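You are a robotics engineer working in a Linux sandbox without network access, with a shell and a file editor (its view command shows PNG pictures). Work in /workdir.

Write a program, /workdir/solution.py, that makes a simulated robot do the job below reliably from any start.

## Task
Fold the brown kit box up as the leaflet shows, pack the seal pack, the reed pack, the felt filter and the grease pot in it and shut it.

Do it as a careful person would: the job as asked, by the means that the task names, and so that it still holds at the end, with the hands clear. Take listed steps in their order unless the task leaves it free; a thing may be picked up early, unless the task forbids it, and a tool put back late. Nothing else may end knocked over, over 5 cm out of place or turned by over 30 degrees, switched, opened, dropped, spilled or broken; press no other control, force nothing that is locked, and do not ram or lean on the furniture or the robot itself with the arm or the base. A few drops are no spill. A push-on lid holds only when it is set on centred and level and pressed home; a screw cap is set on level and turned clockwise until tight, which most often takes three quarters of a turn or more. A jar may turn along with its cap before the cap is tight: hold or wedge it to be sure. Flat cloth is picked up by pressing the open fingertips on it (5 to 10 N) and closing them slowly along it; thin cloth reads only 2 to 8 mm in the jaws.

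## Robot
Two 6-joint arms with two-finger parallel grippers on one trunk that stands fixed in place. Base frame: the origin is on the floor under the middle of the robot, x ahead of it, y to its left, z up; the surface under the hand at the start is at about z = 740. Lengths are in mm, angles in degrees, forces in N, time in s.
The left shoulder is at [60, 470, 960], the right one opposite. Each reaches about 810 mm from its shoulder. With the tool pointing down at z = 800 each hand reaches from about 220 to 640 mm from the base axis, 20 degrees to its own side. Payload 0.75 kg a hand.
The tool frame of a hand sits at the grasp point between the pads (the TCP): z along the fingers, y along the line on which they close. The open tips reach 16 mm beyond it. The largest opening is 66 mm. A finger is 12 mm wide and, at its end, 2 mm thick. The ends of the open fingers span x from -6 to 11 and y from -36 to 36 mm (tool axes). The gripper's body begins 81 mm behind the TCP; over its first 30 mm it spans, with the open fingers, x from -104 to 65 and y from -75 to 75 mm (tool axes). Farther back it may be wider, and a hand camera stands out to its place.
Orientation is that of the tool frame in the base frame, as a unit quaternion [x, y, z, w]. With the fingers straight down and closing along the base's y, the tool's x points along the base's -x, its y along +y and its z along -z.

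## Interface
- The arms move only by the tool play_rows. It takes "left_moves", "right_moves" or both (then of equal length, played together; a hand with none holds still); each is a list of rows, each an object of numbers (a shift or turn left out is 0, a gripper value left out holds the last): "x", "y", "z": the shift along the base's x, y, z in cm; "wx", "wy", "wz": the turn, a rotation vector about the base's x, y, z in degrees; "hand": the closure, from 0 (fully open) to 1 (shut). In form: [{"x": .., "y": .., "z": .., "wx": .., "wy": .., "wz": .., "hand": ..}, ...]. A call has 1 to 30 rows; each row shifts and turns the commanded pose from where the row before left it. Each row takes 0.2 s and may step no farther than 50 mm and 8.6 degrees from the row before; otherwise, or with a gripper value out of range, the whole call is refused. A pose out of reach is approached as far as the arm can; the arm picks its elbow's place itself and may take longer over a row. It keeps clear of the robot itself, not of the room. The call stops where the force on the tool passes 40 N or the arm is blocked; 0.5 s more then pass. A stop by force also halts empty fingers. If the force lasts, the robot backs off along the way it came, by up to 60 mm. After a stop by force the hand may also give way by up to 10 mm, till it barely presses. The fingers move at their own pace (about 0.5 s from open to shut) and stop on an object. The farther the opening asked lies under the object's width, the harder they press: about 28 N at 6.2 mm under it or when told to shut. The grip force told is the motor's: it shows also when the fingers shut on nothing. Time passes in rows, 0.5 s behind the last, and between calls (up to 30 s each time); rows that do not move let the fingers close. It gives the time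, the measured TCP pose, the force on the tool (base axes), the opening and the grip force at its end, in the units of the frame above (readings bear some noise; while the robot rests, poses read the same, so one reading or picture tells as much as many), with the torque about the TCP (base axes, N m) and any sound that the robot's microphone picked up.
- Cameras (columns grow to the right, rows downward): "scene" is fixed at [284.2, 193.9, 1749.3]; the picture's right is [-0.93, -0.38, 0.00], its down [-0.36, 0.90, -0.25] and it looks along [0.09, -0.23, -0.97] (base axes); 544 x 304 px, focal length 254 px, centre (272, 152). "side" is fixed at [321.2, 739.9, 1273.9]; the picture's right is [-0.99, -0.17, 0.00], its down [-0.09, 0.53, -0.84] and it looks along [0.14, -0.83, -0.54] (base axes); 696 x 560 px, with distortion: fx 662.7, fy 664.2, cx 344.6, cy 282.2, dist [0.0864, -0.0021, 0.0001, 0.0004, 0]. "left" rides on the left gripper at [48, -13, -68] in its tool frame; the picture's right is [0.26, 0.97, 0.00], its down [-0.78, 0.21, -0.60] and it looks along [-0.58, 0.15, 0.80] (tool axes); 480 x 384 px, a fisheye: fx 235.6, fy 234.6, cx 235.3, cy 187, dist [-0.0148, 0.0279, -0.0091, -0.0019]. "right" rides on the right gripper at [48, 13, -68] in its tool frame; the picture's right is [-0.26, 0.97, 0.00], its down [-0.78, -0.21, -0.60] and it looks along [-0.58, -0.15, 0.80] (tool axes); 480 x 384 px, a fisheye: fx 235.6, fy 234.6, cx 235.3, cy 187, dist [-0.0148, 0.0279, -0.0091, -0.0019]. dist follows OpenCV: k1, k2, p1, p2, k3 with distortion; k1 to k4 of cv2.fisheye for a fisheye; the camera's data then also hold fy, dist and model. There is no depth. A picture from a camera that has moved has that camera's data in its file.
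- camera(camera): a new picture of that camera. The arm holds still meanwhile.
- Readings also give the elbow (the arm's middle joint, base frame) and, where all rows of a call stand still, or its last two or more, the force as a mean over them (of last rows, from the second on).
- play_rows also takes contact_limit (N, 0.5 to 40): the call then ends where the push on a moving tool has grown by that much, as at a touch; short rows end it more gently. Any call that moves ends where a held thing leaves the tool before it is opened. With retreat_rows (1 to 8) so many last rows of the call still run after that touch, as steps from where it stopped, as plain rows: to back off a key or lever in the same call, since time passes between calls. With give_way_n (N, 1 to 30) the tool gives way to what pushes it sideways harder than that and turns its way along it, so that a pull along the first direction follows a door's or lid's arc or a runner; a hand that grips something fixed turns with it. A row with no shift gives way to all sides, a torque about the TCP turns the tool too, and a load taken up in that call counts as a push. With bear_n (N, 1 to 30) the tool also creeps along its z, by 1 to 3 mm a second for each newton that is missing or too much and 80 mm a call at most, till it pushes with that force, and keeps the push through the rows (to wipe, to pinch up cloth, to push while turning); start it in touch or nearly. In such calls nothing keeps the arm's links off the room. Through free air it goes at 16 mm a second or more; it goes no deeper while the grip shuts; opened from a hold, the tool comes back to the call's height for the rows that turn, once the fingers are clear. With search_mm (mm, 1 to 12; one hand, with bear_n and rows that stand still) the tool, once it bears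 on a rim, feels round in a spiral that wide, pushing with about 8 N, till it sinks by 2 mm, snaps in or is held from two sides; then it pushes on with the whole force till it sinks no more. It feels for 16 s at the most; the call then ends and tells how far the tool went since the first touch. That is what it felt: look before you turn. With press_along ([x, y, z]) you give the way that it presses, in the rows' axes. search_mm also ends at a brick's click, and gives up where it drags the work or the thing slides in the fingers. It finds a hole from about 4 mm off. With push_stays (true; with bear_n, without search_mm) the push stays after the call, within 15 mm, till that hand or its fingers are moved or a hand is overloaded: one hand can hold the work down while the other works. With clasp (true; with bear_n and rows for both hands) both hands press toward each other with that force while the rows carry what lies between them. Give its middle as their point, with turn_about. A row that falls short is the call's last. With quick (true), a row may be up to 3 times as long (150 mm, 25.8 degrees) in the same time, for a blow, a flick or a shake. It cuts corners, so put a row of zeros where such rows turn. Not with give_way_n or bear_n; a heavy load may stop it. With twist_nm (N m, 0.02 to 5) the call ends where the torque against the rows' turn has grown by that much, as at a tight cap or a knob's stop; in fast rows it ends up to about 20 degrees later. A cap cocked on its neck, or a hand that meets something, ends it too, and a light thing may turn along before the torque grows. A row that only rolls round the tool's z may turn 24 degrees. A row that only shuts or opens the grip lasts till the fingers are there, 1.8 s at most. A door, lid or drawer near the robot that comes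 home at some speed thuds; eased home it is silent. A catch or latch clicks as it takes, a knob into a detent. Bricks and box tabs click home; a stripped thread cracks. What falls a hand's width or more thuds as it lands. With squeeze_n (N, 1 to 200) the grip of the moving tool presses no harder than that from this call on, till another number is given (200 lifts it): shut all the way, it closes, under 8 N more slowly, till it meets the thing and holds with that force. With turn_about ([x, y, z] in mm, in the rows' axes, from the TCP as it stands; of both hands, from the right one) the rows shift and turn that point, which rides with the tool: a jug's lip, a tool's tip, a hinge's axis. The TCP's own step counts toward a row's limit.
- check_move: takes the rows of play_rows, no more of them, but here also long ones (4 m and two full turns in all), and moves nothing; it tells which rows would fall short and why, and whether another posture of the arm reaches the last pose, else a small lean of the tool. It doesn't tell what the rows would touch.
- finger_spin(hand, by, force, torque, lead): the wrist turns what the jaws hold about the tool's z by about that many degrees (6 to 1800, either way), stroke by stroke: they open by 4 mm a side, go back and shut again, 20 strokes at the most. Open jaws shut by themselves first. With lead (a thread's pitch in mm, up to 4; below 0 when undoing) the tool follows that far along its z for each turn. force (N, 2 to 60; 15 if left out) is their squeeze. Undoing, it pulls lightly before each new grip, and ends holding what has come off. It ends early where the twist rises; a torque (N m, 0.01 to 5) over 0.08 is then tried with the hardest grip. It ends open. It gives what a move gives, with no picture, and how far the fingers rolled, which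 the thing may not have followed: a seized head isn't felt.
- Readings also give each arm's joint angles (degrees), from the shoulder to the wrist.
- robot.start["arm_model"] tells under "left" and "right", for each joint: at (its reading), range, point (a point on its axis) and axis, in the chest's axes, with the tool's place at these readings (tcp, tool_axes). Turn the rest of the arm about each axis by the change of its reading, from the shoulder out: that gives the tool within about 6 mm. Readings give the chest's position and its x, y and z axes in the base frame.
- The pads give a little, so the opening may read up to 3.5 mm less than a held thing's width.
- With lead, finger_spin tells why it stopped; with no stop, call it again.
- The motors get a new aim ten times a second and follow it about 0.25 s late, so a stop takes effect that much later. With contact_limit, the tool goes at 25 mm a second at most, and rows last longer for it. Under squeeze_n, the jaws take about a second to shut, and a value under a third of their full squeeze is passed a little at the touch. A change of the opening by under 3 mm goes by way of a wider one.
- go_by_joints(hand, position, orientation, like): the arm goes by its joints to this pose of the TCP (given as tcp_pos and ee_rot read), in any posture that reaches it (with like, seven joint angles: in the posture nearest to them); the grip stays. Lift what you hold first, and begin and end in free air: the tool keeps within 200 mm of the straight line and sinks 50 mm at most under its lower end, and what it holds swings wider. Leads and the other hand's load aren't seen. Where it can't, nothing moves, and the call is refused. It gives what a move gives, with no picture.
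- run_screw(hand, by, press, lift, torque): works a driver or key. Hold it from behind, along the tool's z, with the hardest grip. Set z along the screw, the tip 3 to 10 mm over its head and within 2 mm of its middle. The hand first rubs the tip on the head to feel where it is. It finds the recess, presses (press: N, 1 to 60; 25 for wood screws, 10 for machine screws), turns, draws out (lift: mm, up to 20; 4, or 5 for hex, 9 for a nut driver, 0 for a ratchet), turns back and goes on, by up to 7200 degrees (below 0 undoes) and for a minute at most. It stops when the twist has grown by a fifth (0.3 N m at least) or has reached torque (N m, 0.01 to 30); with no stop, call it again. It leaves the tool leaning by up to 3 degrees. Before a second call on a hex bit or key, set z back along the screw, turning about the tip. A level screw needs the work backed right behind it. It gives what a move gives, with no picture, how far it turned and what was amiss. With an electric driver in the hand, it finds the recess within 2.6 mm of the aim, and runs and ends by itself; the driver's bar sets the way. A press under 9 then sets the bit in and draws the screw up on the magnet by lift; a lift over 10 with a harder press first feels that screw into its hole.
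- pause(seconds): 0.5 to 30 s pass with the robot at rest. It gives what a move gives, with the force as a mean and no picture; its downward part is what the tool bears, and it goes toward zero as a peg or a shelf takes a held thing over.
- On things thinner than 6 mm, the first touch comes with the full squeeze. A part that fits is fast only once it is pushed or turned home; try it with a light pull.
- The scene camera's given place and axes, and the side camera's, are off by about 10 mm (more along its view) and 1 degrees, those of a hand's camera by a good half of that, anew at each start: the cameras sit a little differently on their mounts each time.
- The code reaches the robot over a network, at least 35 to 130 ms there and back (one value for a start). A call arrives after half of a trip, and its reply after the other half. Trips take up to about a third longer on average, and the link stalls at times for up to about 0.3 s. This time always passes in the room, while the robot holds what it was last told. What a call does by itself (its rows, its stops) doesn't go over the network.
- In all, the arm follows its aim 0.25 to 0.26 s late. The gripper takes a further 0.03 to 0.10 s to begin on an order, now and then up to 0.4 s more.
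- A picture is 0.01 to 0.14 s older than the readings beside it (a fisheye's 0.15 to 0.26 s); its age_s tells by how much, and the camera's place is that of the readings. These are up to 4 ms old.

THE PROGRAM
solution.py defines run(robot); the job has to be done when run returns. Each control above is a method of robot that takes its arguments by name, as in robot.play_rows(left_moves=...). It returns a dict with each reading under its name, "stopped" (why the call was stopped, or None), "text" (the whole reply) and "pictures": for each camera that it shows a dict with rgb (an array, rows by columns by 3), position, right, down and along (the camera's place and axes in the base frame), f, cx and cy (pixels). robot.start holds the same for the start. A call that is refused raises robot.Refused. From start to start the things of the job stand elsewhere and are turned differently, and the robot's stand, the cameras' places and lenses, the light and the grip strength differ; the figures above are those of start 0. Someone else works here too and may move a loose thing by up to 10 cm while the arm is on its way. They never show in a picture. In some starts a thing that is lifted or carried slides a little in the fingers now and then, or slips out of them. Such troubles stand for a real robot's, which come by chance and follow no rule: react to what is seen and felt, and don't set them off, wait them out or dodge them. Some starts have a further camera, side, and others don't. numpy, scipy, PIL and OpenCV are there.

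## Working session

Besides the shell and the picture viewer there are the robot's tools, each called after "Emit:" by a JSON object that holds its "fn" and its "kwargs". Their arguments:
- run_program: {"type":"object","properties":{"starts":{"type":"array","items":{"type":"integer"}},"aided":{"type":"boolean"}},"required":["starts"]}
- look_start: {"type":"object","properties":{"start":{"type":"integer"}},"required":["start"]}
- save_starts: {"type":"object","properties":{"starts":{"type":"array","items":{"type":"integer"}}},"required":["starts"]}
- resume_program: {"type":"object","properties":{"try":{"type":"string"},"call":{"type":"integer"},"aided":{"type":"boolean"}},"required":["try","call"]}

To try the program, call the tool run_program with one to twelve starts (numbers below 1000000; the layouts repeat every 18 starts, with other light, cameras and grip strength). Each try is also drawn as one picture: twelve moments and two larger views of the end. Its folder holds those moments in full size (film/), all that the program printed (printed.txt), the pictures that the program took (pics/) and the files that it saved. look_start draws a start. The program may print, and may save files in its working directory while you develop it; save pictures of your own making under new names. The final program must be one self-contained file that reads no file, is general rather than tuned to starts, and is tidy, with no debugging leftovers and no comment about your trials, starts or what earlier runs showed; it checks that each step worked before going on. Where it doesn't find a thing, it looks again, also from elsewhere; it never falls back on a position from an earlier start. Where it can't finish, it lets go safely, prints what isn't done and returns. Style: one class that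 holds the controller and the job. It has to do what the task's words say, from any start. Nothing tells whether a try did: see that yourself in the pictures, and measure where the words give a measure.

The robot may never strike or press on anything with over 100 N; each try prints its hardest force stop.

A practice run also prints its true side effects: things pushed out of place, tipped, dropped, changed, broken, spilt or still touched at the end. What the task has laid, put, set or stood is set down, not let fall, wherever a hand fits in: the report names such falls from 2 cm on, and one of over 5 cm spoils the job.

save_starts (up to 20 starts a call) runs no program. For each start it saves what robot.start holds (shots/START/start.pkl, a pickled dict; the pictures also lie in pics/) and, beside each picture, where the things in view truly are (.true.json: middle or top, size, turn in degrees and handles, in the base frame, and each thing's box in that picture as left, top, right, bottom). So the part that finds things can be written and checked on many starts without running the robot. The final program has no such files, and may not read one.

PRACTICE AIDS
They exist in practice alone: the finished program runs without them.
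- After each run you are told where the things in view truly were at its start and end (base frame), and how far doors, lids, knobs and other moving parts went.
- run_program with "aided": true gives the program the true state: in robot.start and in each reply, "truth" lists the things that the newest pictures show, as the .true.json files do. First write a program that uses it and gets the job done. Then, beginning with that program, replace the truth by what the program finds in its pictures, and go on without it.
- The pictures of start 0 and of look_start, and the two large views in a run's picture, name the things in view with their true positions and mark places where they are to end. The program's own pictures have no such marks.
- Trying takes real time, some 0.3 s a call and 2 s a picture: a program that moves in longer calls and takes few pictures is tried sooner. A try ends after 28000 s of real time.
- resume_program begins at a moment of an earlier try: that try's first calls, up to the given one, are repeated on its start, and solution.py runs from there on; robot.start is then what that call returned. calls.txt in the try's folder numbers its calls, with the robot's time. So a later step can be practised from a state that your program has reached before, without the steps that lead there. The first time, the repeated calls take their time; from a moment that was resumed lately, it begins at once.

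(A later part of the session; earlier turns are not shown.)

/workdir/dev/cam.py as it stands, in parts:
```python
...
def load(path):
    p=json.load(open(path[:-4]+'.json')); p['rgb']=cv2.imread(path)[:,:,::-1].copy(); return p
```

View /workdir/tmp/a.png

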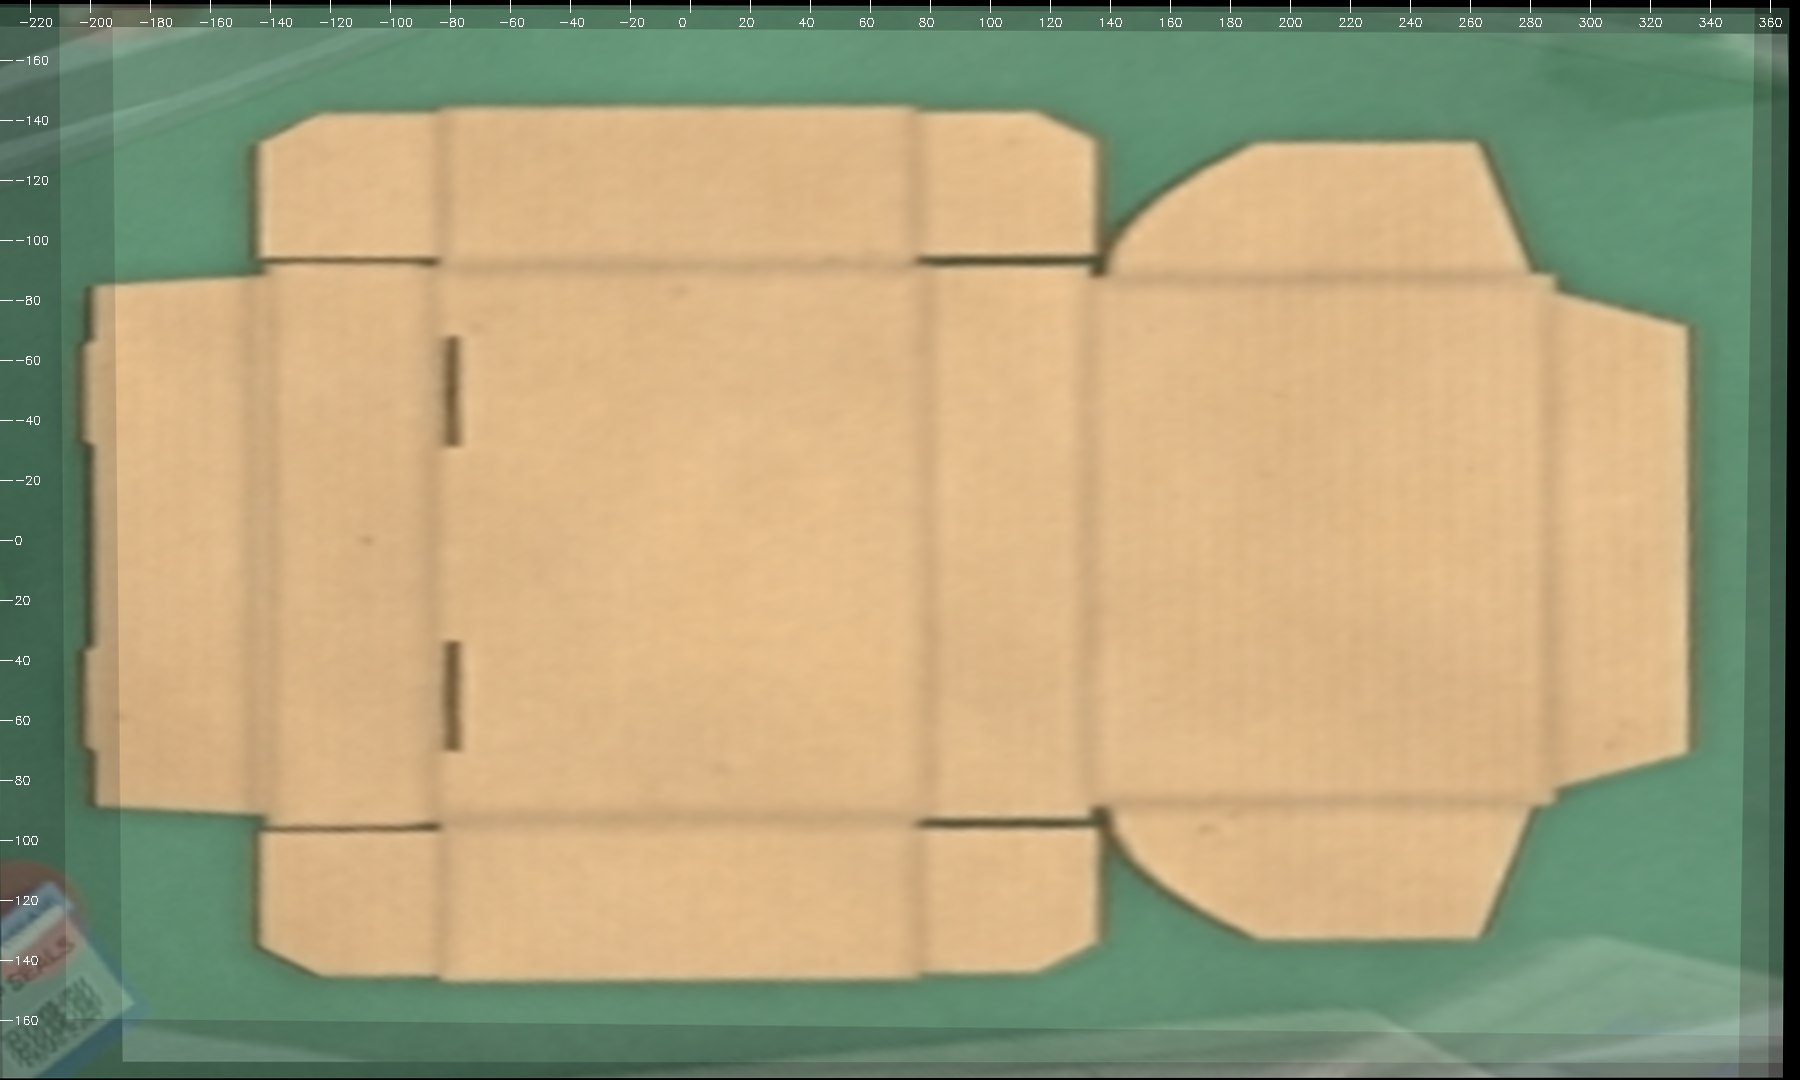

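```bash
cd /workdir; cat > lib.py <<'E'
import numpy as np, json, pickle, time
from scipy.spatial.transform import Rotation as Rot
def unit(v): v=np.asarray(v,float); return v/np.linalg.norm(v)
def Rz(a): return Rot.from_euler('z',a,degrees=True).as_matrix()
def tool(az,tilt,yaw):
    """fingers lean by tilt toward azimuth az; yaw 0 = closing along base y, camera toward the robot"""
    ax=np.array([np.sin(np.radians(az)),-np.cos(np.radians(az)),0])
    return Rot.from_rotvec(ax*tilt,degrees=True).as_matrix()@Rz(yaw)@np.diag([-1.,1,-1])
SH={'left':np.array([60,470,960.]),'right':np.array([60,-470,960.])}
def stretch(h,p,R): return np.linalg.norm(np.asarray(p)-199.8*R[:,2]-SH[h])
class Dev:
    def __init__(s,robot,cmd=None):
        s.robot=robot; s.r=robot.start; s.log=[]; s.truth={}
        s.cmd=cmd or {h:s.read(h) for h in SH}
        s.f=open('log.txt','w'); s.note(robot.start)
    def p(s,*a):
        print(*a,file=s.f); s.f.flush()
    def note(s,o):
        for t in o.get('truth') or []: s.truth[t['name'].replace('brown kit box ','')]=t
    def read(s,h): return np.array(s.r[h+'_tcp_pos'],float),Rot.from_quat(s.r[h+'_ee_rot']).as_matrix()
    def box(s):
        t=s.truth['brown kit box']; return np.array([*t['centre'][:2],740.]),t['yaw']
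    def B(s,u,v,z):
        c,a=s.box(); return c+Rz(a)@np.array([u,v,z],float)
    def go(s,step=35,turn=8,hand=None,tag='',wait=0,opts={},**paths):
        """paths: hand -> list of (tip position, R)"""
        rows={h:[] for h in paths}
        paths={h:(v if isinstance(v,list) else [v]) for h,v in paths.items()}
        for i in range(len(next(iter(paths.values())))):
            d={}
            for h in paths:
                tip,R=paths[h][i][:2]; p=np.asarray(tip,float)-16*R[:,2]
                if stretch(h,p,R)>603: s.p('!! reach',h,p,stretch(h,p,R))
                d[h]=(p-s.cmd[h][0],Rot.from_matrix(R@s.cmd[h][1].T).as_rotvec(degrees=True)); s.cmd[h]=(p,R)
            n=int(max(max(np.linalg.norm(a)/step,np.linalg.norm(w)/turn) for a,w in d.values()))+1
            for h,(a,w) in d.items():
                row=dict(zip(['x','y','z','wx','wy','wz'],map(float,[*(a/n/10),*(w/n)])))
                if hand is not None: row['hand']=hand
                if len(paths[h][i])>2: row['hand']=paths[h][i][2]
                rows[h]+=[row]*n
        for h in rows: rows[h]+=[{'x':0}]*wait
        N=len(next(iter(rows.values())))
        for i in range(0,N,30):
            s.r=s.robot.play_rows(**{h+'_moves':rows[h][i:i+30] for h in rows},**opts)
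            s.note(s.r)
            extra=[l for l in s.r['text'].split('\n') if not l.startswith(('left_','right_','chest','clock')) and 'joints allow' not in l]
            if extra or s.r['stopped']: s.p('  **',s.r['stopped'],extra)
        s.log.append(dict(tag=tag,cmd=dict(s.cmd),r={k:v for k,v in s.r.items() if k!='pictures'}))
        for h in paths:
            p,R=s.read(h); pc,Rc=s.cmd[h]
            s.p(f"{s.r['clock']:.1f} {tag} {h[0]} tip",np.round(p+16*R[:,2],1),'err',np.round(p-pc,1),np.round(Rot.from_matrix(R@Rc.T).as_rotvec(degrees=True),1),'F',s.r[h+'_wrist_force'],'op',s.r[h+'_opening'])
        return s.r
    def tip(s,h): return s.cmd[h][0]+16*s.cmd[h][1][:,2]
    def cam(s,c,tag=''):
        o=s.robot.camera(camera=c); s.note(o)
        s.log.append(dict(tag=tag,cam=c,pic=o['pictures'][c],truth=dict(s.truth),cmd=dict(s.cmd),r={k:v for k,v in s.r.items() if k!='pictures'}))
        return o
    def state(s,c='scene',tag=''):
        o=s.cam(c,tag); t=s.truth['brown kit box']
        s.p('   >>',tag,t['centre'],t['yaw'],t['tilt'],{t['name'][14:]:t['now'] for t in o['truth'] if abs(t.get('now',0))>0.6})
    def save(s): pickle.dump(s.log,open('log.pkl','wb'))
E
cat > solution.py <<'E'
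import sys,os
sys.path.insert(0,'/workdir')
from lib import *
def run(robot):
    print(os.getcwd())
    d=Dev(robot)
    d.go(right=([350,-400,1000],tool(0,0,0)),left=([375,380,930],tool(0,0,10)))
    d.cam('scene')
    for hand in (0,1):
        for yaw in (10,-35,-80,-125,55,100):
            d.go(left=([375,380,930],tool(100,0,yaw)),hand=hand,turn=8,tag=f'g{hand}_{yaw}'); d.cam('side',f'g{hand}_{yaw}')
    for hand in (0,1):
        for yaw in (100,10):
            d.go(left=([365,440,940],tool(100,32,yaw)),hand=hand,turn=8,tag=f'h{hand}_{yaw}'); d.cam('side',f'h{hand}_{yaw}')
    d.go(left=([350,400,1000],tool(0,0,0)))
    for h,sg in (('left',1),('right',-1)):
        for (x,y,z,tilt,yaw) in [(350,100,900,0,0),(350,30,850,5,0),(380,30,800,5,-45),(380,30,800,5,-90),(380,30,800,5,45),(450,30,800,25,0),(450,30,800,25,-90),(400,150,800,0,-90),(400,150,800,25,-90),(300,-50,800,15,0),(300,100,800,0,0),(350,100,900,0,0)]:
            d.go(**{h:([x,y*sg,z],tool(-54*sg,tilt,yaw*sg))},hand=1,tag='cal'); d.cam(h,'cal')
        R=tool(-54*sg,15,0)
        P=np.array([440,30*sg,0.])
        for z in (760,750,746,744,742,740,738,736,733,730,735,740,745,750):
            d.go(**{h:(P+[0,0,z],R)},tag=f'z{z}',wait=2)
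        d.go(**{h:([350,400*sg,1000],tool(0,0,0))})
    d.save()
E
```

```text
(no output)
```

Emit:
{"fn": "run_program", "kwargs": {"starts": [0], "aided": true}}

```text
start 0: the program ran to its end; ended at 118 s after 113 calls; force stops 2, the hardest at 40 N; side effects: none; picture: runs/003_start0/film.png
truly, at the start (base frame, mm): brown kit box middle [449.0, 33.0, 741.0], turned 168.0 degrees; seal pack middle [344.0, 286.0, 750.0], turned -65.0 degrees; brown kit box inside top [448.0, 31.0, 743.0], turned 168.0 degrees; reed pack middle [499.0, 286.0, 749.0], turned -170.0 degrees; felt filter middle [575.0, -433.0, 750.0], turned 25.0 degrees; grease pot middle [417.0, -387.0, 750.0], turned -102.0 degrees; brown kit box lid middle [406.0, -174.0, 741.0], turned to 0.0 degrees (shut 90.0, open 0.0); brown kit box lid flap middle [386.0, -271.0, 741.0], turned to 0.0 degrees (shut 90.0, open 0.0); brown kit box right lid wing middle [300.0, -156.0, 741.0], turned to 0.0 degrees (shut 90.0, open 0.0); brown kit box left lid wing middle [511.0, -199.0, 741.0], turned to 0.0 degrees (shut 90.0, open 0.0); brown kit box back wall middle [427.0, -74.0, 741.0], turned to -0.0 degrees (shut 90.0, open 0.0); brown kit box right front ear middle [355.0, 162.0, 741.0], turned to -0.0 degrees (shut 90.0, open 0.0); brown kit box right back ear middle [311.0, -49.0, 741.0], turned to 0.0 degrees (shut 90.0, open 0.0); brown kit box right side middle [333.0, 56.0, 741.0], turned to 0.0 degrees (shut 90.0, open 0.0); brown kit box front wall middle [470.0, 139.0, 741.0], turned to -0.0 degrees (shut 90.0, open 0.0); brown kit box left back ear middle [543.0, -97.0, 741.0], turned to 0.0 degrees (shut 90.0, open 0.0)
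truly, at the end (base frame, mm): brown kit box middle [465.0, 41.0, 742.0], turned 165.0 degrees; seal pack middle [344.0, 286.0, 750.0], turned -65.0 degrees; brown kit box inside top [464.0, 39.0, 743.0], turned 165.0 degrees; reed pack middle [499.0, 286.0, 749.0], turned -170.0 degrees; felt filter middle [575.0, -433.0, 750.0], turned 25.0 degrees; grease pot middle [417.0, -387.0, 750.0], turned -102.0 degrees; brown kit box right front ear middle [378.0, 175.0, 742.0], turned to 0.5 degrees (shut 90.0, open 0.0); brown kit box wall top middle [500.0, 175.0, 741.0], turned to 0.0 degrees (shut 90.0, open 0.0); brown kit box right side middle [350.0, 71.0, 742.0], turned to 0.1 degrees (shut 90.0, open 0.0); brown kit box front wall middle [492.0, 146.0, 742.0], turned to -0.0 degrees (shut 90.0, open 0.0); brown kit box inner wall middle [507.0, 203.0, 742.0], turned to 0.0 degrees (shut 90.0, open 0.0); brown kit box right back ear middle [323.0, -33.0, 742.0], turned to 0.4 degrees (shut 90.0, open 0.0); brown kit box left front ear middle [606.0, 115.0, 742.0], turned to 0.1 degrees (shut 90.0, open 0.0); brown kit box back wall middle [437.0, -64.0, 742.0], turned to 0.0 degrees (shut 90.0, open 0.0); brown kit box left side middle [579.0, 11.0, 742.0], turned to 0.1 degrees (shut 90.0, open 0.0); brown kit box lid flap middle [386.0, -258.0, 742.0], turned to 0.0 degrees (shut 90.0, open 0.0)
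truly, parts that move: brown kit box lid turns from 90 (shut) to 0 (open) degrees: 0 at the start, -0.2 to 0 on the way, -0.2 at the end; brown kit box lid flap turns from 90 (shut) to 0 (open) degrees: 0 at the start, 0 to 0 on the way, 0 at the end; brown kit box right lid wing turns from 90 (shut) to 0 (open) degrees: 0 at the start, 0 to 0.3 on the way, 0.3 at the end; brown kit box left lid wing turns from 90 (shut) to 0 (open) degrees: 0 at the start, 0 to 0 on the way, 0 at the end; brown kit box back wall turns from 90 (shut) to 0 (open) degrees: -0 at the start, -0.1 to 0.2 on the way, 0 at the end; brown kit box right front ear turns from 90 (shut) to 0 (open) degrees: -0 at the start, -0 to 0.6 on the way, 0.5 at the end; brown kit box right back ear turns from 90 (shut) to 0 (open) degrees: 0 at the start, 0 to 0.4 on the way, 0.4 at the end; brown kit box right side turns from 90 (shut) to 0 (open) degrees: 0 at the start, 0 to 0.3 on the way, 0.1 at the end
/workdir/runs/003_start0
```

```bash
cd /workdir; tail -n +20 runs/003_start0/log.txt | cut -c1-330; python3 - <<'E'
import pickle,cv2,numpy as np
L=pickle.load(open('/workdir/runs/003_start0/log.pkl','rb'))
ims=[e['pic']['rgb'][:,:,::-1] for e in L if e.get('cam')=='side']
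ims=[cv2.resize(i,(464,373)) for i in ims]
cv2.imwrite('/workdir/tmp/a.png',np.vstack([np.hstack(ims[i*4:i*4+4]) for i in range(4)]))
E
```

```text
21.1 g1_100 l tip [368.4 377.1 933.9] err [-6.  -3.4  3.9] [  3.3  -0.3 110.6] F [-8.0, 3.0, -2.8] op 0.0
22.6 h0_100 l tip [358.  436.3 943. ] err [-6.5 -3.9  2.8] [ 12.8 -57.3  94. ] F [-7.5, 5.0, -2.5] op 65.8
  ** None ['left hand out of reach, approached as far as the arm can: row 9 (row 9: joint 6 at its end (1 is at the shoulder); short by 3.0 mm and 8.0 degrees)']
25.1 h0_10 l tip [360.2 435.1 941.9] err [-4.8 -5.6  1.5] [ 14.7 -78.1 120.7] F [6.5, -3.9, 1.4] op 65.8
28.5 h1_100 l tip [357.  434.7 942.6] err [-7.2 -5.5  2.3] [ 17.1 -73.2 119.1] F [-7.1, 3.4, -2.1] op 0.0
31.6 h1_10 l tip [360.1 434.1 941.2] err [-4.7 -6.6  0.8] [ 15.3 -77.9 120.8] F [5.4, -3.6, -0.5] op 0.0
  ** None ['left hand out of reach, approached as far as the arm can: row 1 (row 1: joint 6 at its end (1 is at the shoulder); short by 12.0 mm and 6.0 degrees)']
32.5  l tip [359.5 433.4 940.7] err [ 11.1  24.4 -62.1] [ 18.6 -43.6 148.1] F [9.0, -5.2, -0.5] op 0.0
35.1 cal l tip [358.7 140.3 843.2] err [ 10.1  31.3 -59.6] [ 18.2 -42.8 145.2] F [-8.9, 12.8, 0.1] op 0.0
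36.6 cal l tip [360.4  67.5 790.5] err [ 11.8  28.4 -61.6] [ 10.5 -32.6 148.8] F [-10.3, 16.9, 1.2] op 0.0
  ** None ['left hand out of reach, approached as far as the arm can: row 6 (row 6: joint 6 at its end (1 is at the shoulder); short by 6.0 mm and 4.0 degrees)']
38.5 cal l tip [387.7  67.4 741.2] err [  3.1  29.4 -61.3] [-25.1 -34.8 154.5] F [1.1, -10.7, 5.2] op 0.0
  ** None ['left hand out of reach, approached as far as the arm can: row 1 (row 1: joint 6 at its end (1 is at the shoulder); short by 1.0 mm and 6.0 degrees)']
39.4 cal l tip [388.5  67.8 740.6] err [  3.6  30.  -61.9] [  41.8   23.4 -150.8] F [2.3, -9.3, 4.7] op 0.0
  ** None ['left hand out of reach, approached as far as the arm can: row 5 (row 5: joint 2 at its end (1 is at the shoulder); short by 1.0 mm and 6.0 degrees)']
41.1 cal l tip [382.3  69.4 744.8] err [  1.8  30.3 -57.3] [ 18.9 -23.2  95.3] F [-11.6, 18.6, 3.8] op 0.0
43.2 cal l tip [452.1  64.5 739. ] err [ -3.7  27.6 -62.9] [-27.6  -3.7  96. ] F [1.0, -8.8, 2.4] op 0.0
  ** None ['left hand out of reach, approached as far as the arm can: row 12 (row 12: joint 4 at its end (1 is at the shoulder); short by 1.0 mm and 7.0 degrees)']
46.3 cal l tip [456.9  49.5 755.5] err [  1.2  23.5 -50.5] [-62.5  34.4  82.4] F [0.8, -6.0, 5.2] op 0.0
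47.8 cal l tip [408.4 166.2 749.5] err [  1.6  21.8 -53.2] [-38.5   1.1 100.9] F [5.7, -6.7, -1.8] op 0.0
  ** None ['left hand out of reach, approached as far as the arm can: row 2 (row 2: joint 4 at its end (1 is at the shoulder); short by 3.0 mm and 7.0 degrees)']
48.9 cal l tip [407.6 170.4 751.9] err [  3.8  21.3 -50.1] [-42.3  28.7  91.3] F [3.2, -2.9, 3.3] op 0.0
  ** None ['left hand out of reach, approached as far as the arm can: row 4 (row 4: joint 6 at its end (1 is at the shoulder); short by 19.0 mm and 8.0 degrees)']
50.5 cal l tip [378.8 128.5 747.2] err [ 73.2 179.2 -55.1] [-18.3  -9.8  42.6] F [-5.6, 8.6, 0.7] op 0.0
  ** None ['left hand out of reach, approached as far as the arm can: row 2 (row 2: joint 6 at its end (1 is at the shoulder); short by 29.0 mm and 4.0 degrees)']
51.6 cal l tip [380.3 148.1 746.8] err [ 72.4  52.  -55.9] [-24.8 -23.5  39.1] F [2.4, -8.6, -1.9] op 0.0
  ** None ['left hand out of reach, approached as far as the arm can: row 1 (row 1: joint 6 at its end (1 is at the shoulder); short by 20.0 mm and 1.0 degrees)']
52.5 cal l tip [381.7 152.8 746.3] err [  23.9   56.6 -156.3] [-24.9 -22.8  41.7] F [0.1, -4.7, -7.1] op 0.0
  ** stopped in row 3 (left hand): the force on the tool passed its limit at 40 N (the readings are from after the stop); the commanded pose is now the measured one ['stops so far: 1, the hardest at 40 N', 'stopped in row 3 (left hand): the force on the tool passed its limit at 40 N (the readings are from after the stop); the co
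53.7 z760 l tip [398.8 139.8 747.1] err [-47.3 111.  -15.7] [-19.5 -12.9  37.5] F [-2.2, -0.5, 1.7] op 0.0
  ** None ['stops so far: 1, the hardest at 40 N']
54.9 z750 l tip [400.7 137.2 747.1] err [-45.5 108.7  -5.8] [-20.7 -13.   37.2] F [-3.9, 5.4, 10.9] op 0.0
  ** None ['stops so far: 1, the hardest at 40 N']
56.1 z746 l tip [401.9 135.9 746.9] err [-44.4 107.5  -2.1] [-21.2 -13.2  37.1] F [-10.8, 10.8, 20.8] op 0.0
  ** None ['stops so far: 1, the hardest at 40 N']
57.4 z744 l tip [402.9 135.5 746.8] err [-43.5 107.2  -0.3] [-21.5 -13.5  37. ] F [-10.1, 10.4, 21.9] op 0.0
  ** None ['stops so far: 1, the hardest at 40 N']
58.6 z742 l tip [403.  135.4 746.8] err [-43.4 107.    1.7] [-21.4 -13.5  37.1] F [-12.7, 12.4, 22.9] op 0.0
  ** None ['stops so far: 1, the hardest at 40 N']
59.8 z740 l tip [403.4 135.2 746.7] err [-43.  106.8   3.6] [-21.6 -13.6  37.3] F [-13.0, 15.5, 25.7] op 0.0
  ** None ['stops so far: 1, the hardest at 40 N']
61.0 z738 l tip [404.3 134.4 747. ] err [-42.2 106.1   5.8] [-21.9 -13.9  37.3] F [-13.4, 15.3, 28.7] op 0.0
  ** None ['stops so far: 1, the hardest at 40 N']
62.2 z736 l tip [404.8 133.9 746.9] err [-41.7 105.6   7.7] [-22.1 -14.   37.3] F [-15.5, 16.7, 30.8] op 0.0
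  ** stopped in row 2 (left hand): the force on the tool passed its limit at 40 N (the readings are from after the stop); the commanded pose is now the measured one ['stops so far: 2, the hardest at 40 N', 'stopped in row 2 (left hand): the force on the tool passed its limit at 40 N (the readings are from after the stop); the co
63.2 z733 l tip [405.  133.3 747.3] err [-41.5 105.   11. ] [-22.2 -14.1  37.4] F [-1.9, 2.3, 3.1] op 0.0
  ** None ['stops so far: 2, the hardest at 40 N']
64.4 z730 l tip [405.1 132.6 748. ] err [-41.5 104.3  14.7] [-22.3 -14.1  37.4] F [-3.3, 4.3, 4.6] op 0.0
  ** None ['stops so far: 2, the hardest at 40 N']
65.6 z735 l tip [404.9 133.1 747.9] err [-41.7 104.8   9.6] [-22.1 -14.2  37.3] F [-0.4, -0.1, -1.3] op 0.0
  ** None ['stops so far: 2, the hardest at 40 N']
66.8 z740 l tip [404.1 134.4 747.8] err [-42.4 106.    4.6] [-21.6 -14.1  37.3] F [1.9, -2.8, -4.0] op 0.0
  ** None ['stops so far: 2, the hardest at 40 N']
68.0 z745 l tip [404.1 135.1 750.1] err [-42.4 106.6   2. ] [-21.2 -14.   37.3] F [3.1, -5.4, -6.6] op 0.0
  ** None ['stops so far: 2, the hardest at 40 N']
69.3 z750 l tip [405.  134.8 756. ] err [-41.5 106.3   2.9] [-21.3 -14.   37.3] F [3.5, -6.2, -7.2] op 0.0
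  ** None ['left hand out of reach, approached as far as the arm can: row 4 (row 4: joint 6 at its end (1 is at the shoulder); short by 32.0 mm and 1.0 degrees)', 'stops so far: 2, the hardest at 40 N']
70.7  l tip [385.9 216.8 817.7] err [  27.4 -178.7 -185.5] [-28.8 -24.2  42.4] F [3.9, -5.0, -8.5] op 0.0
  ** None ['stops so far: 2, the hardest at 40 N']
73.3 cal r tip [ 349.9 -103.1  899.4] err [ 0.  -3.1 -0.6] [ 0.1  0.2 -0.5] F [-7.2, -9.3, -2.4] op 0.0
  ** None ['stops so far: 2, the hardest at 40 N']
74.6 cal r tip [348.7 -36.3 850.2] err [-1.2 -6.2  0.3] [-0.6  0.5 -0.3] F [-6.9, -10.4, 0.6] op 0.0
  ** None ['stops so far: 2, the hardest at 40 N']
76.5 cal r tip [378.7 -34.2 801.7] err [-1.1 -4.1  1.8] [-0.4  1.  -0.6] F [-5.8, -6.3, 2.1] op 0.0
  ** None ['stops so far: 2, the hardest at 40 N']
78.5 cal r tip [380.2 -33.  799.7] err [ 0.5 -2.9 -0.2] [-0.3  1.2 -0.4] F [-2.0, -2.8, 2.4] op 0.0
  ** None ['stops so far: 2, the hardest at 40 N']
82.6 cal r tip [381.7 -34.  796.8] err [ 1.6 -3.8 -3.1] [-0.9 -0.2 -0.2] F [-3.4, -4.5, -0.6] op 0.0
  ** None ['stops so far: 2, the hardest at 40 N']
84.7 cal r tip [444.8 -35.5 779.6] err [ -4.8  -5.  -20.1] [-1.7  1.5 -0.3] F [9.4, 11.1, -4.1] op 0.0
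  ** None ['stops so far: 2, the hardest at 40 N']
87.8 cal r tip [444.5 -37.5 781.2] err [ -4.8  -7.1 -18.5] [-1.5  2.8 -0.5] F [-3.9, -3.2, -4.4] op 0.0
  ** None ['stops so far: 2, the hardest at 40 N']
89.4 cal r tip [ 397.6 -150.4  789.7] err [ -1.9  -0.2 -10.3] [-0.8  1.9 -0.5] F [8.3, 8.8, -4.9] op 0.0
  ** None ['stops so far: 2, the hardest at 40 N']
90.9 cal r tip [ 396.7 -151.9  790.8] err [-2.5 -1.5 -8.9] [-1.5  2.7  0.4] F [7.9, 6.9, -4.2] op 0.0
  ** None ['stops so far: 2, the hardest at 40 N']
94.0 cal r tip [299.7  43.3 802.8] err [-0.4 -6.6  2.8] [-0.3 -0.2 -0.2] F [-6.0, -12.6, 1.3] op 0.0
  ** None ['stops so far: 2, the hardest at 40 N']
95.7 cal r tip [300.1 -99.8 789.2] err [  0.2   0.5 -10.8] [-0.9  0.3 -0.5] F [5.8, 9.3, -4.7] op 0.0
  ** None ['stops so far: 2, the hardest at 40 N']
97.2 cal r tip [ 348.7 -104.9  882.7] err [ -0.9  -4.4 -17.3] [-1.7  1.4 -0.3] F [-1.6, -0.4, -5.2] op 0.0
  ** None ['stops so far: 2, the hardest at 40 N']
99.5 z760 r tip [436.4 -36.4 759. ] err [-3.5 -6.2 -1. ] [-0.4  0.6 -0.5] F [-8.9, -9.2, 2.8] op 0.0
  ** None ['stops so far: 2, the hardest at 40 N']
100.7 z750 r tip [437.  -36.1 749.5] err [-2.9 -5.9 -0.5] [-0.4  0.5 -0.6] F [-6.7, -7.5, 3.0] op 0.0
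  ** None ['stops so far: 2, the hardest at 40 N']
101.9 z746 r tip [437.6 -35.5 747.1] err [-2.3 -5.4  1.1] [-0.3  0.5 -0.4] F [-7.9, -9.9, 5.2] op 0.0
  ** None ['stops so far: 2, the hardest at 40 N']
103.0 z744 r tip [438.3 -34.4 747.3] err [-1.7 -4.3  3.3] [-0.2  0.4 -0.4] F [-9.5, -10.1, 7.4] op 0.0
  ** None ['stops so far: 2, the hardest at 40 N']
104.2 z742 r tip [439.2 -33.5 747.2] err [-0.8 -3.5  5.2] [ 0.1  0.1 -0.4] F [-11.0, -10.4, 9.3] op 0.0
  ** None ['stops so far: 2, the hardest at 40 N']
105.5 z740 r tip [440.2 -32.3 746.8] err [ 0.1 -2.3  6.7] [ 0.2  0.  -0.4] F [-12.6, -13.4, 11.1] op 0.0
  ** None ['stops so far: 2, the hardest at 40 N']
106.6 z738 r tip [440.4 -32.1 746.8] err [ 0.3 -2.1  8.7] [ 0.3  0.  -0.4] F [-10.6, -11.2, 12.8] op 0.0
  ** None ['stops so far: 2, the hardest at 40 N']
107.8 z736 r tip [440.6 -31.9 746.8] err [ 0.5 -1.9 10.7] [ 0.3  0.  -0.4] F [-9.1, -10.4, 13.5] op 0.0
  ** None ['stops so far: 2, the hardest at 40 N']
109.0 z733 r tip [441.  -31.6 746.7] err [ 0.9 -1.6 13.6] [ 0.3 -0.1 -0.4] F [-12.3, -13.6, 17.3] op 0.0
  ** None ['stops so far: 2, the hardest at 40 N']
110.2 z730 r tip [441.6 -30.6 746.7] err [ 1.5 -0.7 16.6] [ 0.5 -0.2 -0.4] F [-10.9, -12.3, 19.6] op 0.0
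  ** None ['stops so far: 2, the hardest at 40 N']
111.4 z735 r tip [441.9 -30.4 746.7] err [ 1.8 -0.5 11.6] [ 0.7 -0.2 -0.4] F [-5.5, -5.3, 14.4] op 0.0
  ** None ['stops so far: 2, the hardest at 40 N']
112.6 z740 r tip [441.9 -30.5 746.8] err [ 1.8 -0.6  6.7] [ 0.7 -0.3 -0.4] F [-2.1, -3.3, 10.6] op 0.0
  ** None ['stops so far: 2, the hardest at 40 N']
113.8 z745 r tip [441.9 -30.6 746.9] err [ 1.8 -0.7  1.8] [ 0.5 -0.2 -0.4] F [-0.6, 0.8, 5.2] op 0.0
  ** None ['stops so far: 2, the hardest at 40 N']
115.0 z750 r tip [441.5 -31.2 747. ] err [ 1.4 -1.2 -3.1] [ 0.4 -0.1 -0.4] F [2.5, 4.0, 2.3] op 0.0
  ** None ['stops so far: 2, the hardest at 40 N']
118.2  r tip [ 351.  -396.5  994.7] err [ 1.4  3.4 -5.3] [ 0.5  1.5 -0.2] F [0.1, -0.3, -5.6] op 0.0
```

View /workdir/tmp/a.png

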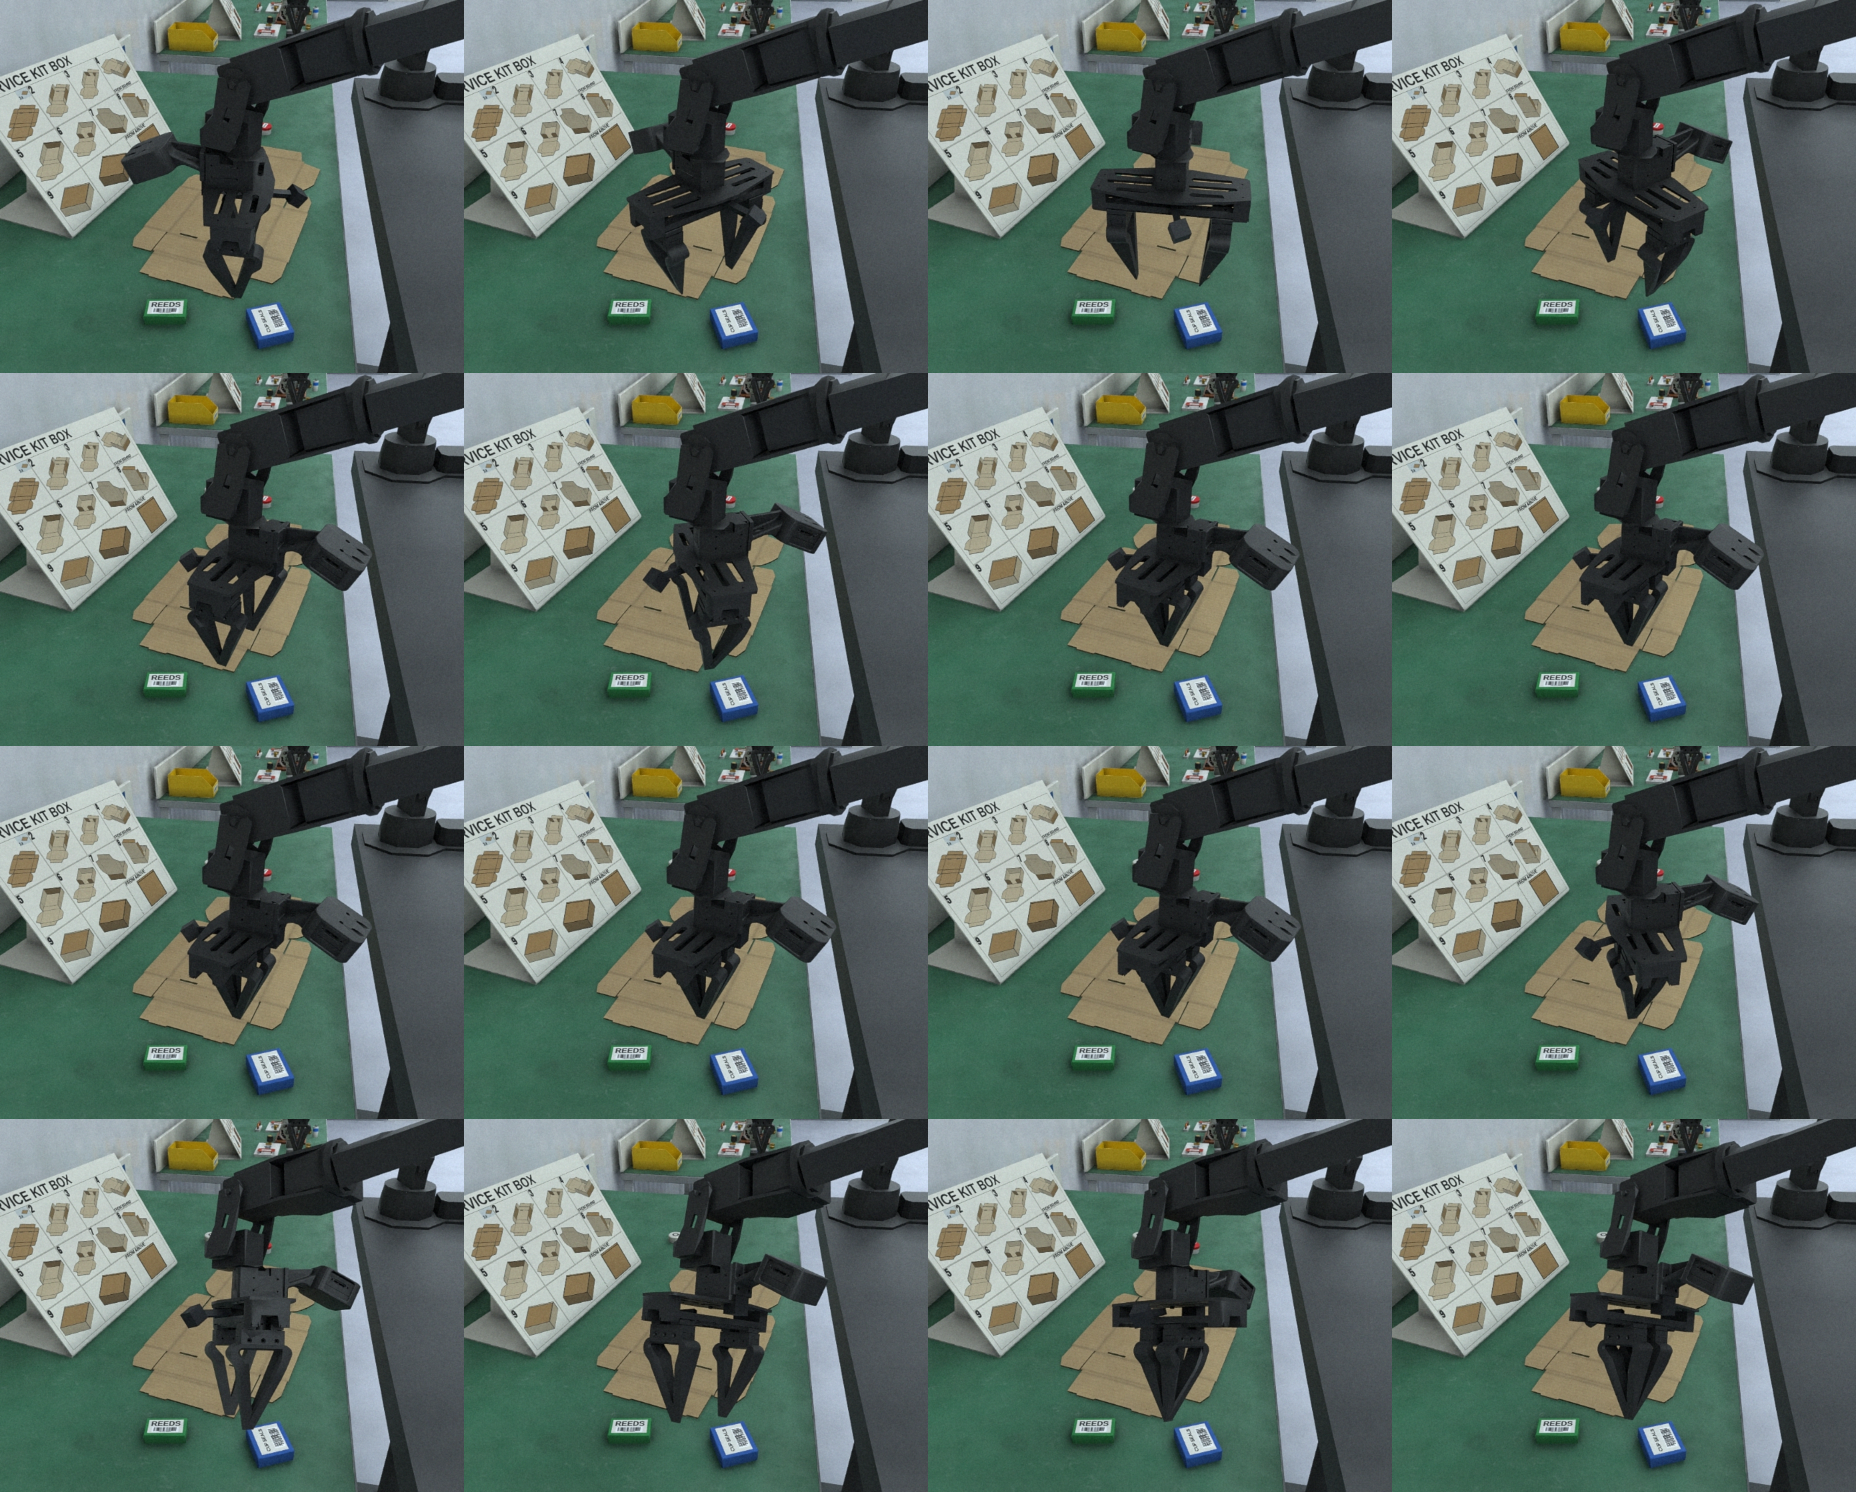

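```bash
cd /workdir; cat > kin.py <<'E'
import numpy as np
from scipy.spatial.transform import Rotation as Rot
def rz(a):
    c,s=np.cos(np.radians(a)),np.sin(np.radians(a)); return np.array([[c,-s,0],[s,c,0],[0,0,1]])
def ry(a):
    c,s=np.cos(np.radians(a)),np.sin(np.radians(a)); return np.array([[c,0,s],[0,1,0],[-s,0,c]])
def rx(a):
    c,s=np.cos(np.radians(a)),np.sin(np.radians(a)); return np.array([[1,0,0],[0,c,-s],[0,s,c]])
SH={'left':np.array([60,470,960.]),'right':np.array([60,-470,960.])}
UP=np.array([60,0,300.]); L1=np.hypot(60,300); L2=300.; L3=199.8; BEND=np.degrees(np.arctan2(60,300))
LO=np.array([-175,-104,15,-175,-105,-175.]); HI=np.array([175,70,178,175,126,175.])
def fk(h,q,full=False):
    A=rz(q[0])@ry(q[1]); e=SH[h]+A@UP; B=A@ry(q[2]); w=e+L2*B[:,2]; R=B@rz(q[3])@ry(q[4])@rz(q[5])
    return (w+L3*R[:,2],R,e,w) if full else (w+L3*R[:,2],R)
def ik(h,p,R):
    w=np.asarray(p)-L3*R[:,2]-SH[h]; r=np.hypot(w[0],w[1]); d=np.hypot(r,w[2])
    e=np.arccos(np.clip((d*d-L1*L1-L2*L2)/(2*L1*L2),-1,1))
    a=np.degrees(np.arctan2(r,w[2])-np.arctan2(L2*np.sin(e),L1+L2*np.cos(e)))
    q=[np.degrees(np.arctan2(w[1],w[0])),a-BEND,np.degrees(e)+BEND]
    M=(rz(q[0])@ry(q[1]+q[2])).T@R
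    return np.array(q+list(np.degrees([np.arctan2(M[1,2],M[0,2]),np.arccos(np.clip(M[2,2],-1,1)),np.arctan2(M[2,1],-M[2,0])])))
def qread(h,r):
    q=np.array(r[h+'_joint angles'])[[0,1,3,4,5,6]]
    return q*([-1,1,1,-1,1,-1] if h=='left' else 1)
def tool(az,tilt,yaw):
    ax=np.array([np.sin(np.radians(az)),-np.cos(np.radians(az)),0])
    return Rot.from_rotvec(ax*tilt,degrees=True).as_matrix()@rz(yaw)@np.diag([-1.,1,-1])
E
python3 - <<'E'
import sys; sys.path.insert(0,'/workdir')
from kin import *
import pickle
for s in range(0,18,3):
    d=pickle.load(open(f'/workdir/shots/{s}/start.pkl','rb'))
    for h in SH:
        m=d['arm_model'][h]; P=np.array(m['point'])
        q=np.array(m['at'])[[0,1,3,4,5,6]]*([-1,1,1,-1,1,-1] if h=='left' else 1)
        print(np.round(fk(h,q)[0]-m['tcp']-[0,0,960],1),np.round(ik(h,d[h+'_tcp_pos'],Rot.from_quat(d[h+'_ee_rot']).as_matrix())-q,2),np.round([np.linalg.norm(P[3]-P[1]),np.linalg.norm(P[5]-P[3]),np.linalg.norm(P[5]-m['tcp'])],1))
E
cat > solution.py <<'E'
import sys,os,pickle
sys.path.insert(0,'/workdir')
from kin import *
def run(robot):
    rng=np.random.default_rng(1)
    r=robot.start; log=[]
    read=lambda h:(np.array(r[h+'_tcp_pos']),Rot.from_quat(r[h+'_ee_rot']).as_matrix())
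    cmd={h:ik(h,*read(h)) for h in SH}
    def go(tag,n=None,hand=1,**q):
        nonlocal r
        if n is None: n=int(max(max(np.abs(q[h]-cmd[h]).max()/5,np.linalg.norm(fk(h,q[h])[0]-fk(h,cmd[h])[0])/30,np.degrees(Rot.from_matrix(fk(h,q[h])[1]@fk(h,cmd[h])[1].T).magnitude())/6) for h in q))+1
        rows={}
        for h in q:
            P=[fk(h,cmd[h]+(q[h]-cmd[h])*i/n) for i in range(n+1)]
            rows[h+'_moves']=[dict(zip(['x','y','z','wx','wy','wz','hand'],map(float,[*((b[0]-a[0])/10),*Rot.from_matrix(b[1]@a[1].T).as_rotvec(degrees=True),hand]))) for a,b in zip(P,P[1:])]
            cmd[h]=q[h]
        for i in range(0,n,30):
            r=robot.play_rows(**{k:v[i:i+30] for k,v in rows.items()})
            if 'reach' in r['text'] or r['stopped']: print(r['text'][-600:])
        log.append(dict(tag=tag,cmd=dict(cmd),r=r))
    park={h:ik(h,[330,s*430,1000],tool(0,0,0)) for h,s in (('left',1),('right',-1))}
    def rand(h,y0=0):
        s=1 if h=='left' else -1
        while 1:
            p=np.array([rng.uniform(280,520),s*rng.uniform(y0-100,200),rng.uniform(810,920)])
            R=tool(-54*s+rng.uniform(-90,90),rng.uniform(0,40),s*rng.uniform(-150,60))
            q=ik(h,p,R)
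            if q[2]>28 and q[1]<66 and q[4]>20 and abs(q[5])<165 and q[4]<120: return q
    go('park',**park)
    log.append(dict(tag='scene',pic=robot.camera(camera='scene')['pictures']['scene']))
    for h in SH:
        go('up',**{h:ik(h,[350,100 if h=='left' else -100,950],tool(0,0,0))})
        for i in range(22):
            go('big',**{h:rand(h)},hand=i%2)
            o=robot.camera(camera=h); log.append(dict(tag='pic',h=h,pic=o['pictures'][h],r=r,cmd=dict(cmd)))
            if i%3==0:
                o=robot.camera(camera='side'); log.append(dict(tag='side',h=h,pic=o['pictures']['side'],r=r,cmd=dict(cmd)))
            if i%5==0: go('wait',n=2,**{h:cmd[h]},hand=i%2)
            go('small',n=int(rng.integers(1,5)),**{h:cmd[h]+rng.uniform(1.5,3,6)*rng.choice([-1,1],6)*[1,1.1,1,1,1,1]},hand=i%2)
        go('up',**{h:ik(h,[350,100 if h=='left' else -100,950],tool(0,0,0))})
        go('park',**{h:park[h]})
    pickle.dump(dict(log=log,start=robot.start),open('log.pkl','wb'))
E
sed -i 's/n=int(rng.integers(1,5))/n=int(rng.integers(2,6))/' solution.py
```

```text
[ 0.3 -0.3 -0.2] [-0.   -0.07  0.07  0.04 -0.03  0.  ] [305.9 300.  199.7]
[ 0.2  0.3 -0.1] [ 0.01 -0.16  0.19 -0.06 -0.11  0.05] [305.9 300.  199.8]
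[ 0.2 -0.3 -0.1] [-0.02 -0.09  0.12  0.06 -0.06 -0.04] [305.9 299.9 199.7]
[ 0.2  0.3 -0.2] [ 0.02 -0.2   0.27 -0.08 -0.15  0.06] [305.9 300.  199.7]
[ 0.3 -0.2 -0.2] [-0.03 -0.06  0.06  0.07 -0.02 -0.09] [305.9 299.9 199.8]
[ 0.3 -0.2 -0.2] [-0.06 -0.18  0.24  0.04 -0.16 -0.03] [305.8 300.  199.7]
[ 0.1 -0.3 -0.2] [-0.08 -0.05  0.02  0.14 -0.02 -0.05] [305.9 300.  199.7]
[ 0.2  0.4 -0.1] [ 0.03 -0.13  0.13 -0.09 -0.08  0.12] [305.9 300.  199.7]
[ 0.2 -0.4 -0.2] [-0.03 -0.11  0.13  0.09 -0.09 -0.04] [305.8 300.  199.7]
[ 0.2  0.4 -0.1] [ 0.02 -0.11  0.13 -0.06 -0.09  0.08] [305.8 300.  199.7]
[ 0.3 -0.3 -0.2] [-0.05 -0.14  0.17  0.12 -0.12 -0.03] [305.9 299.9 199.7]
[ 0.2  0.3 -0.2] [ 0.03 -0.19  0.23 -0.13 -0.11  0.03] [305.9 299.9 199.8]
```

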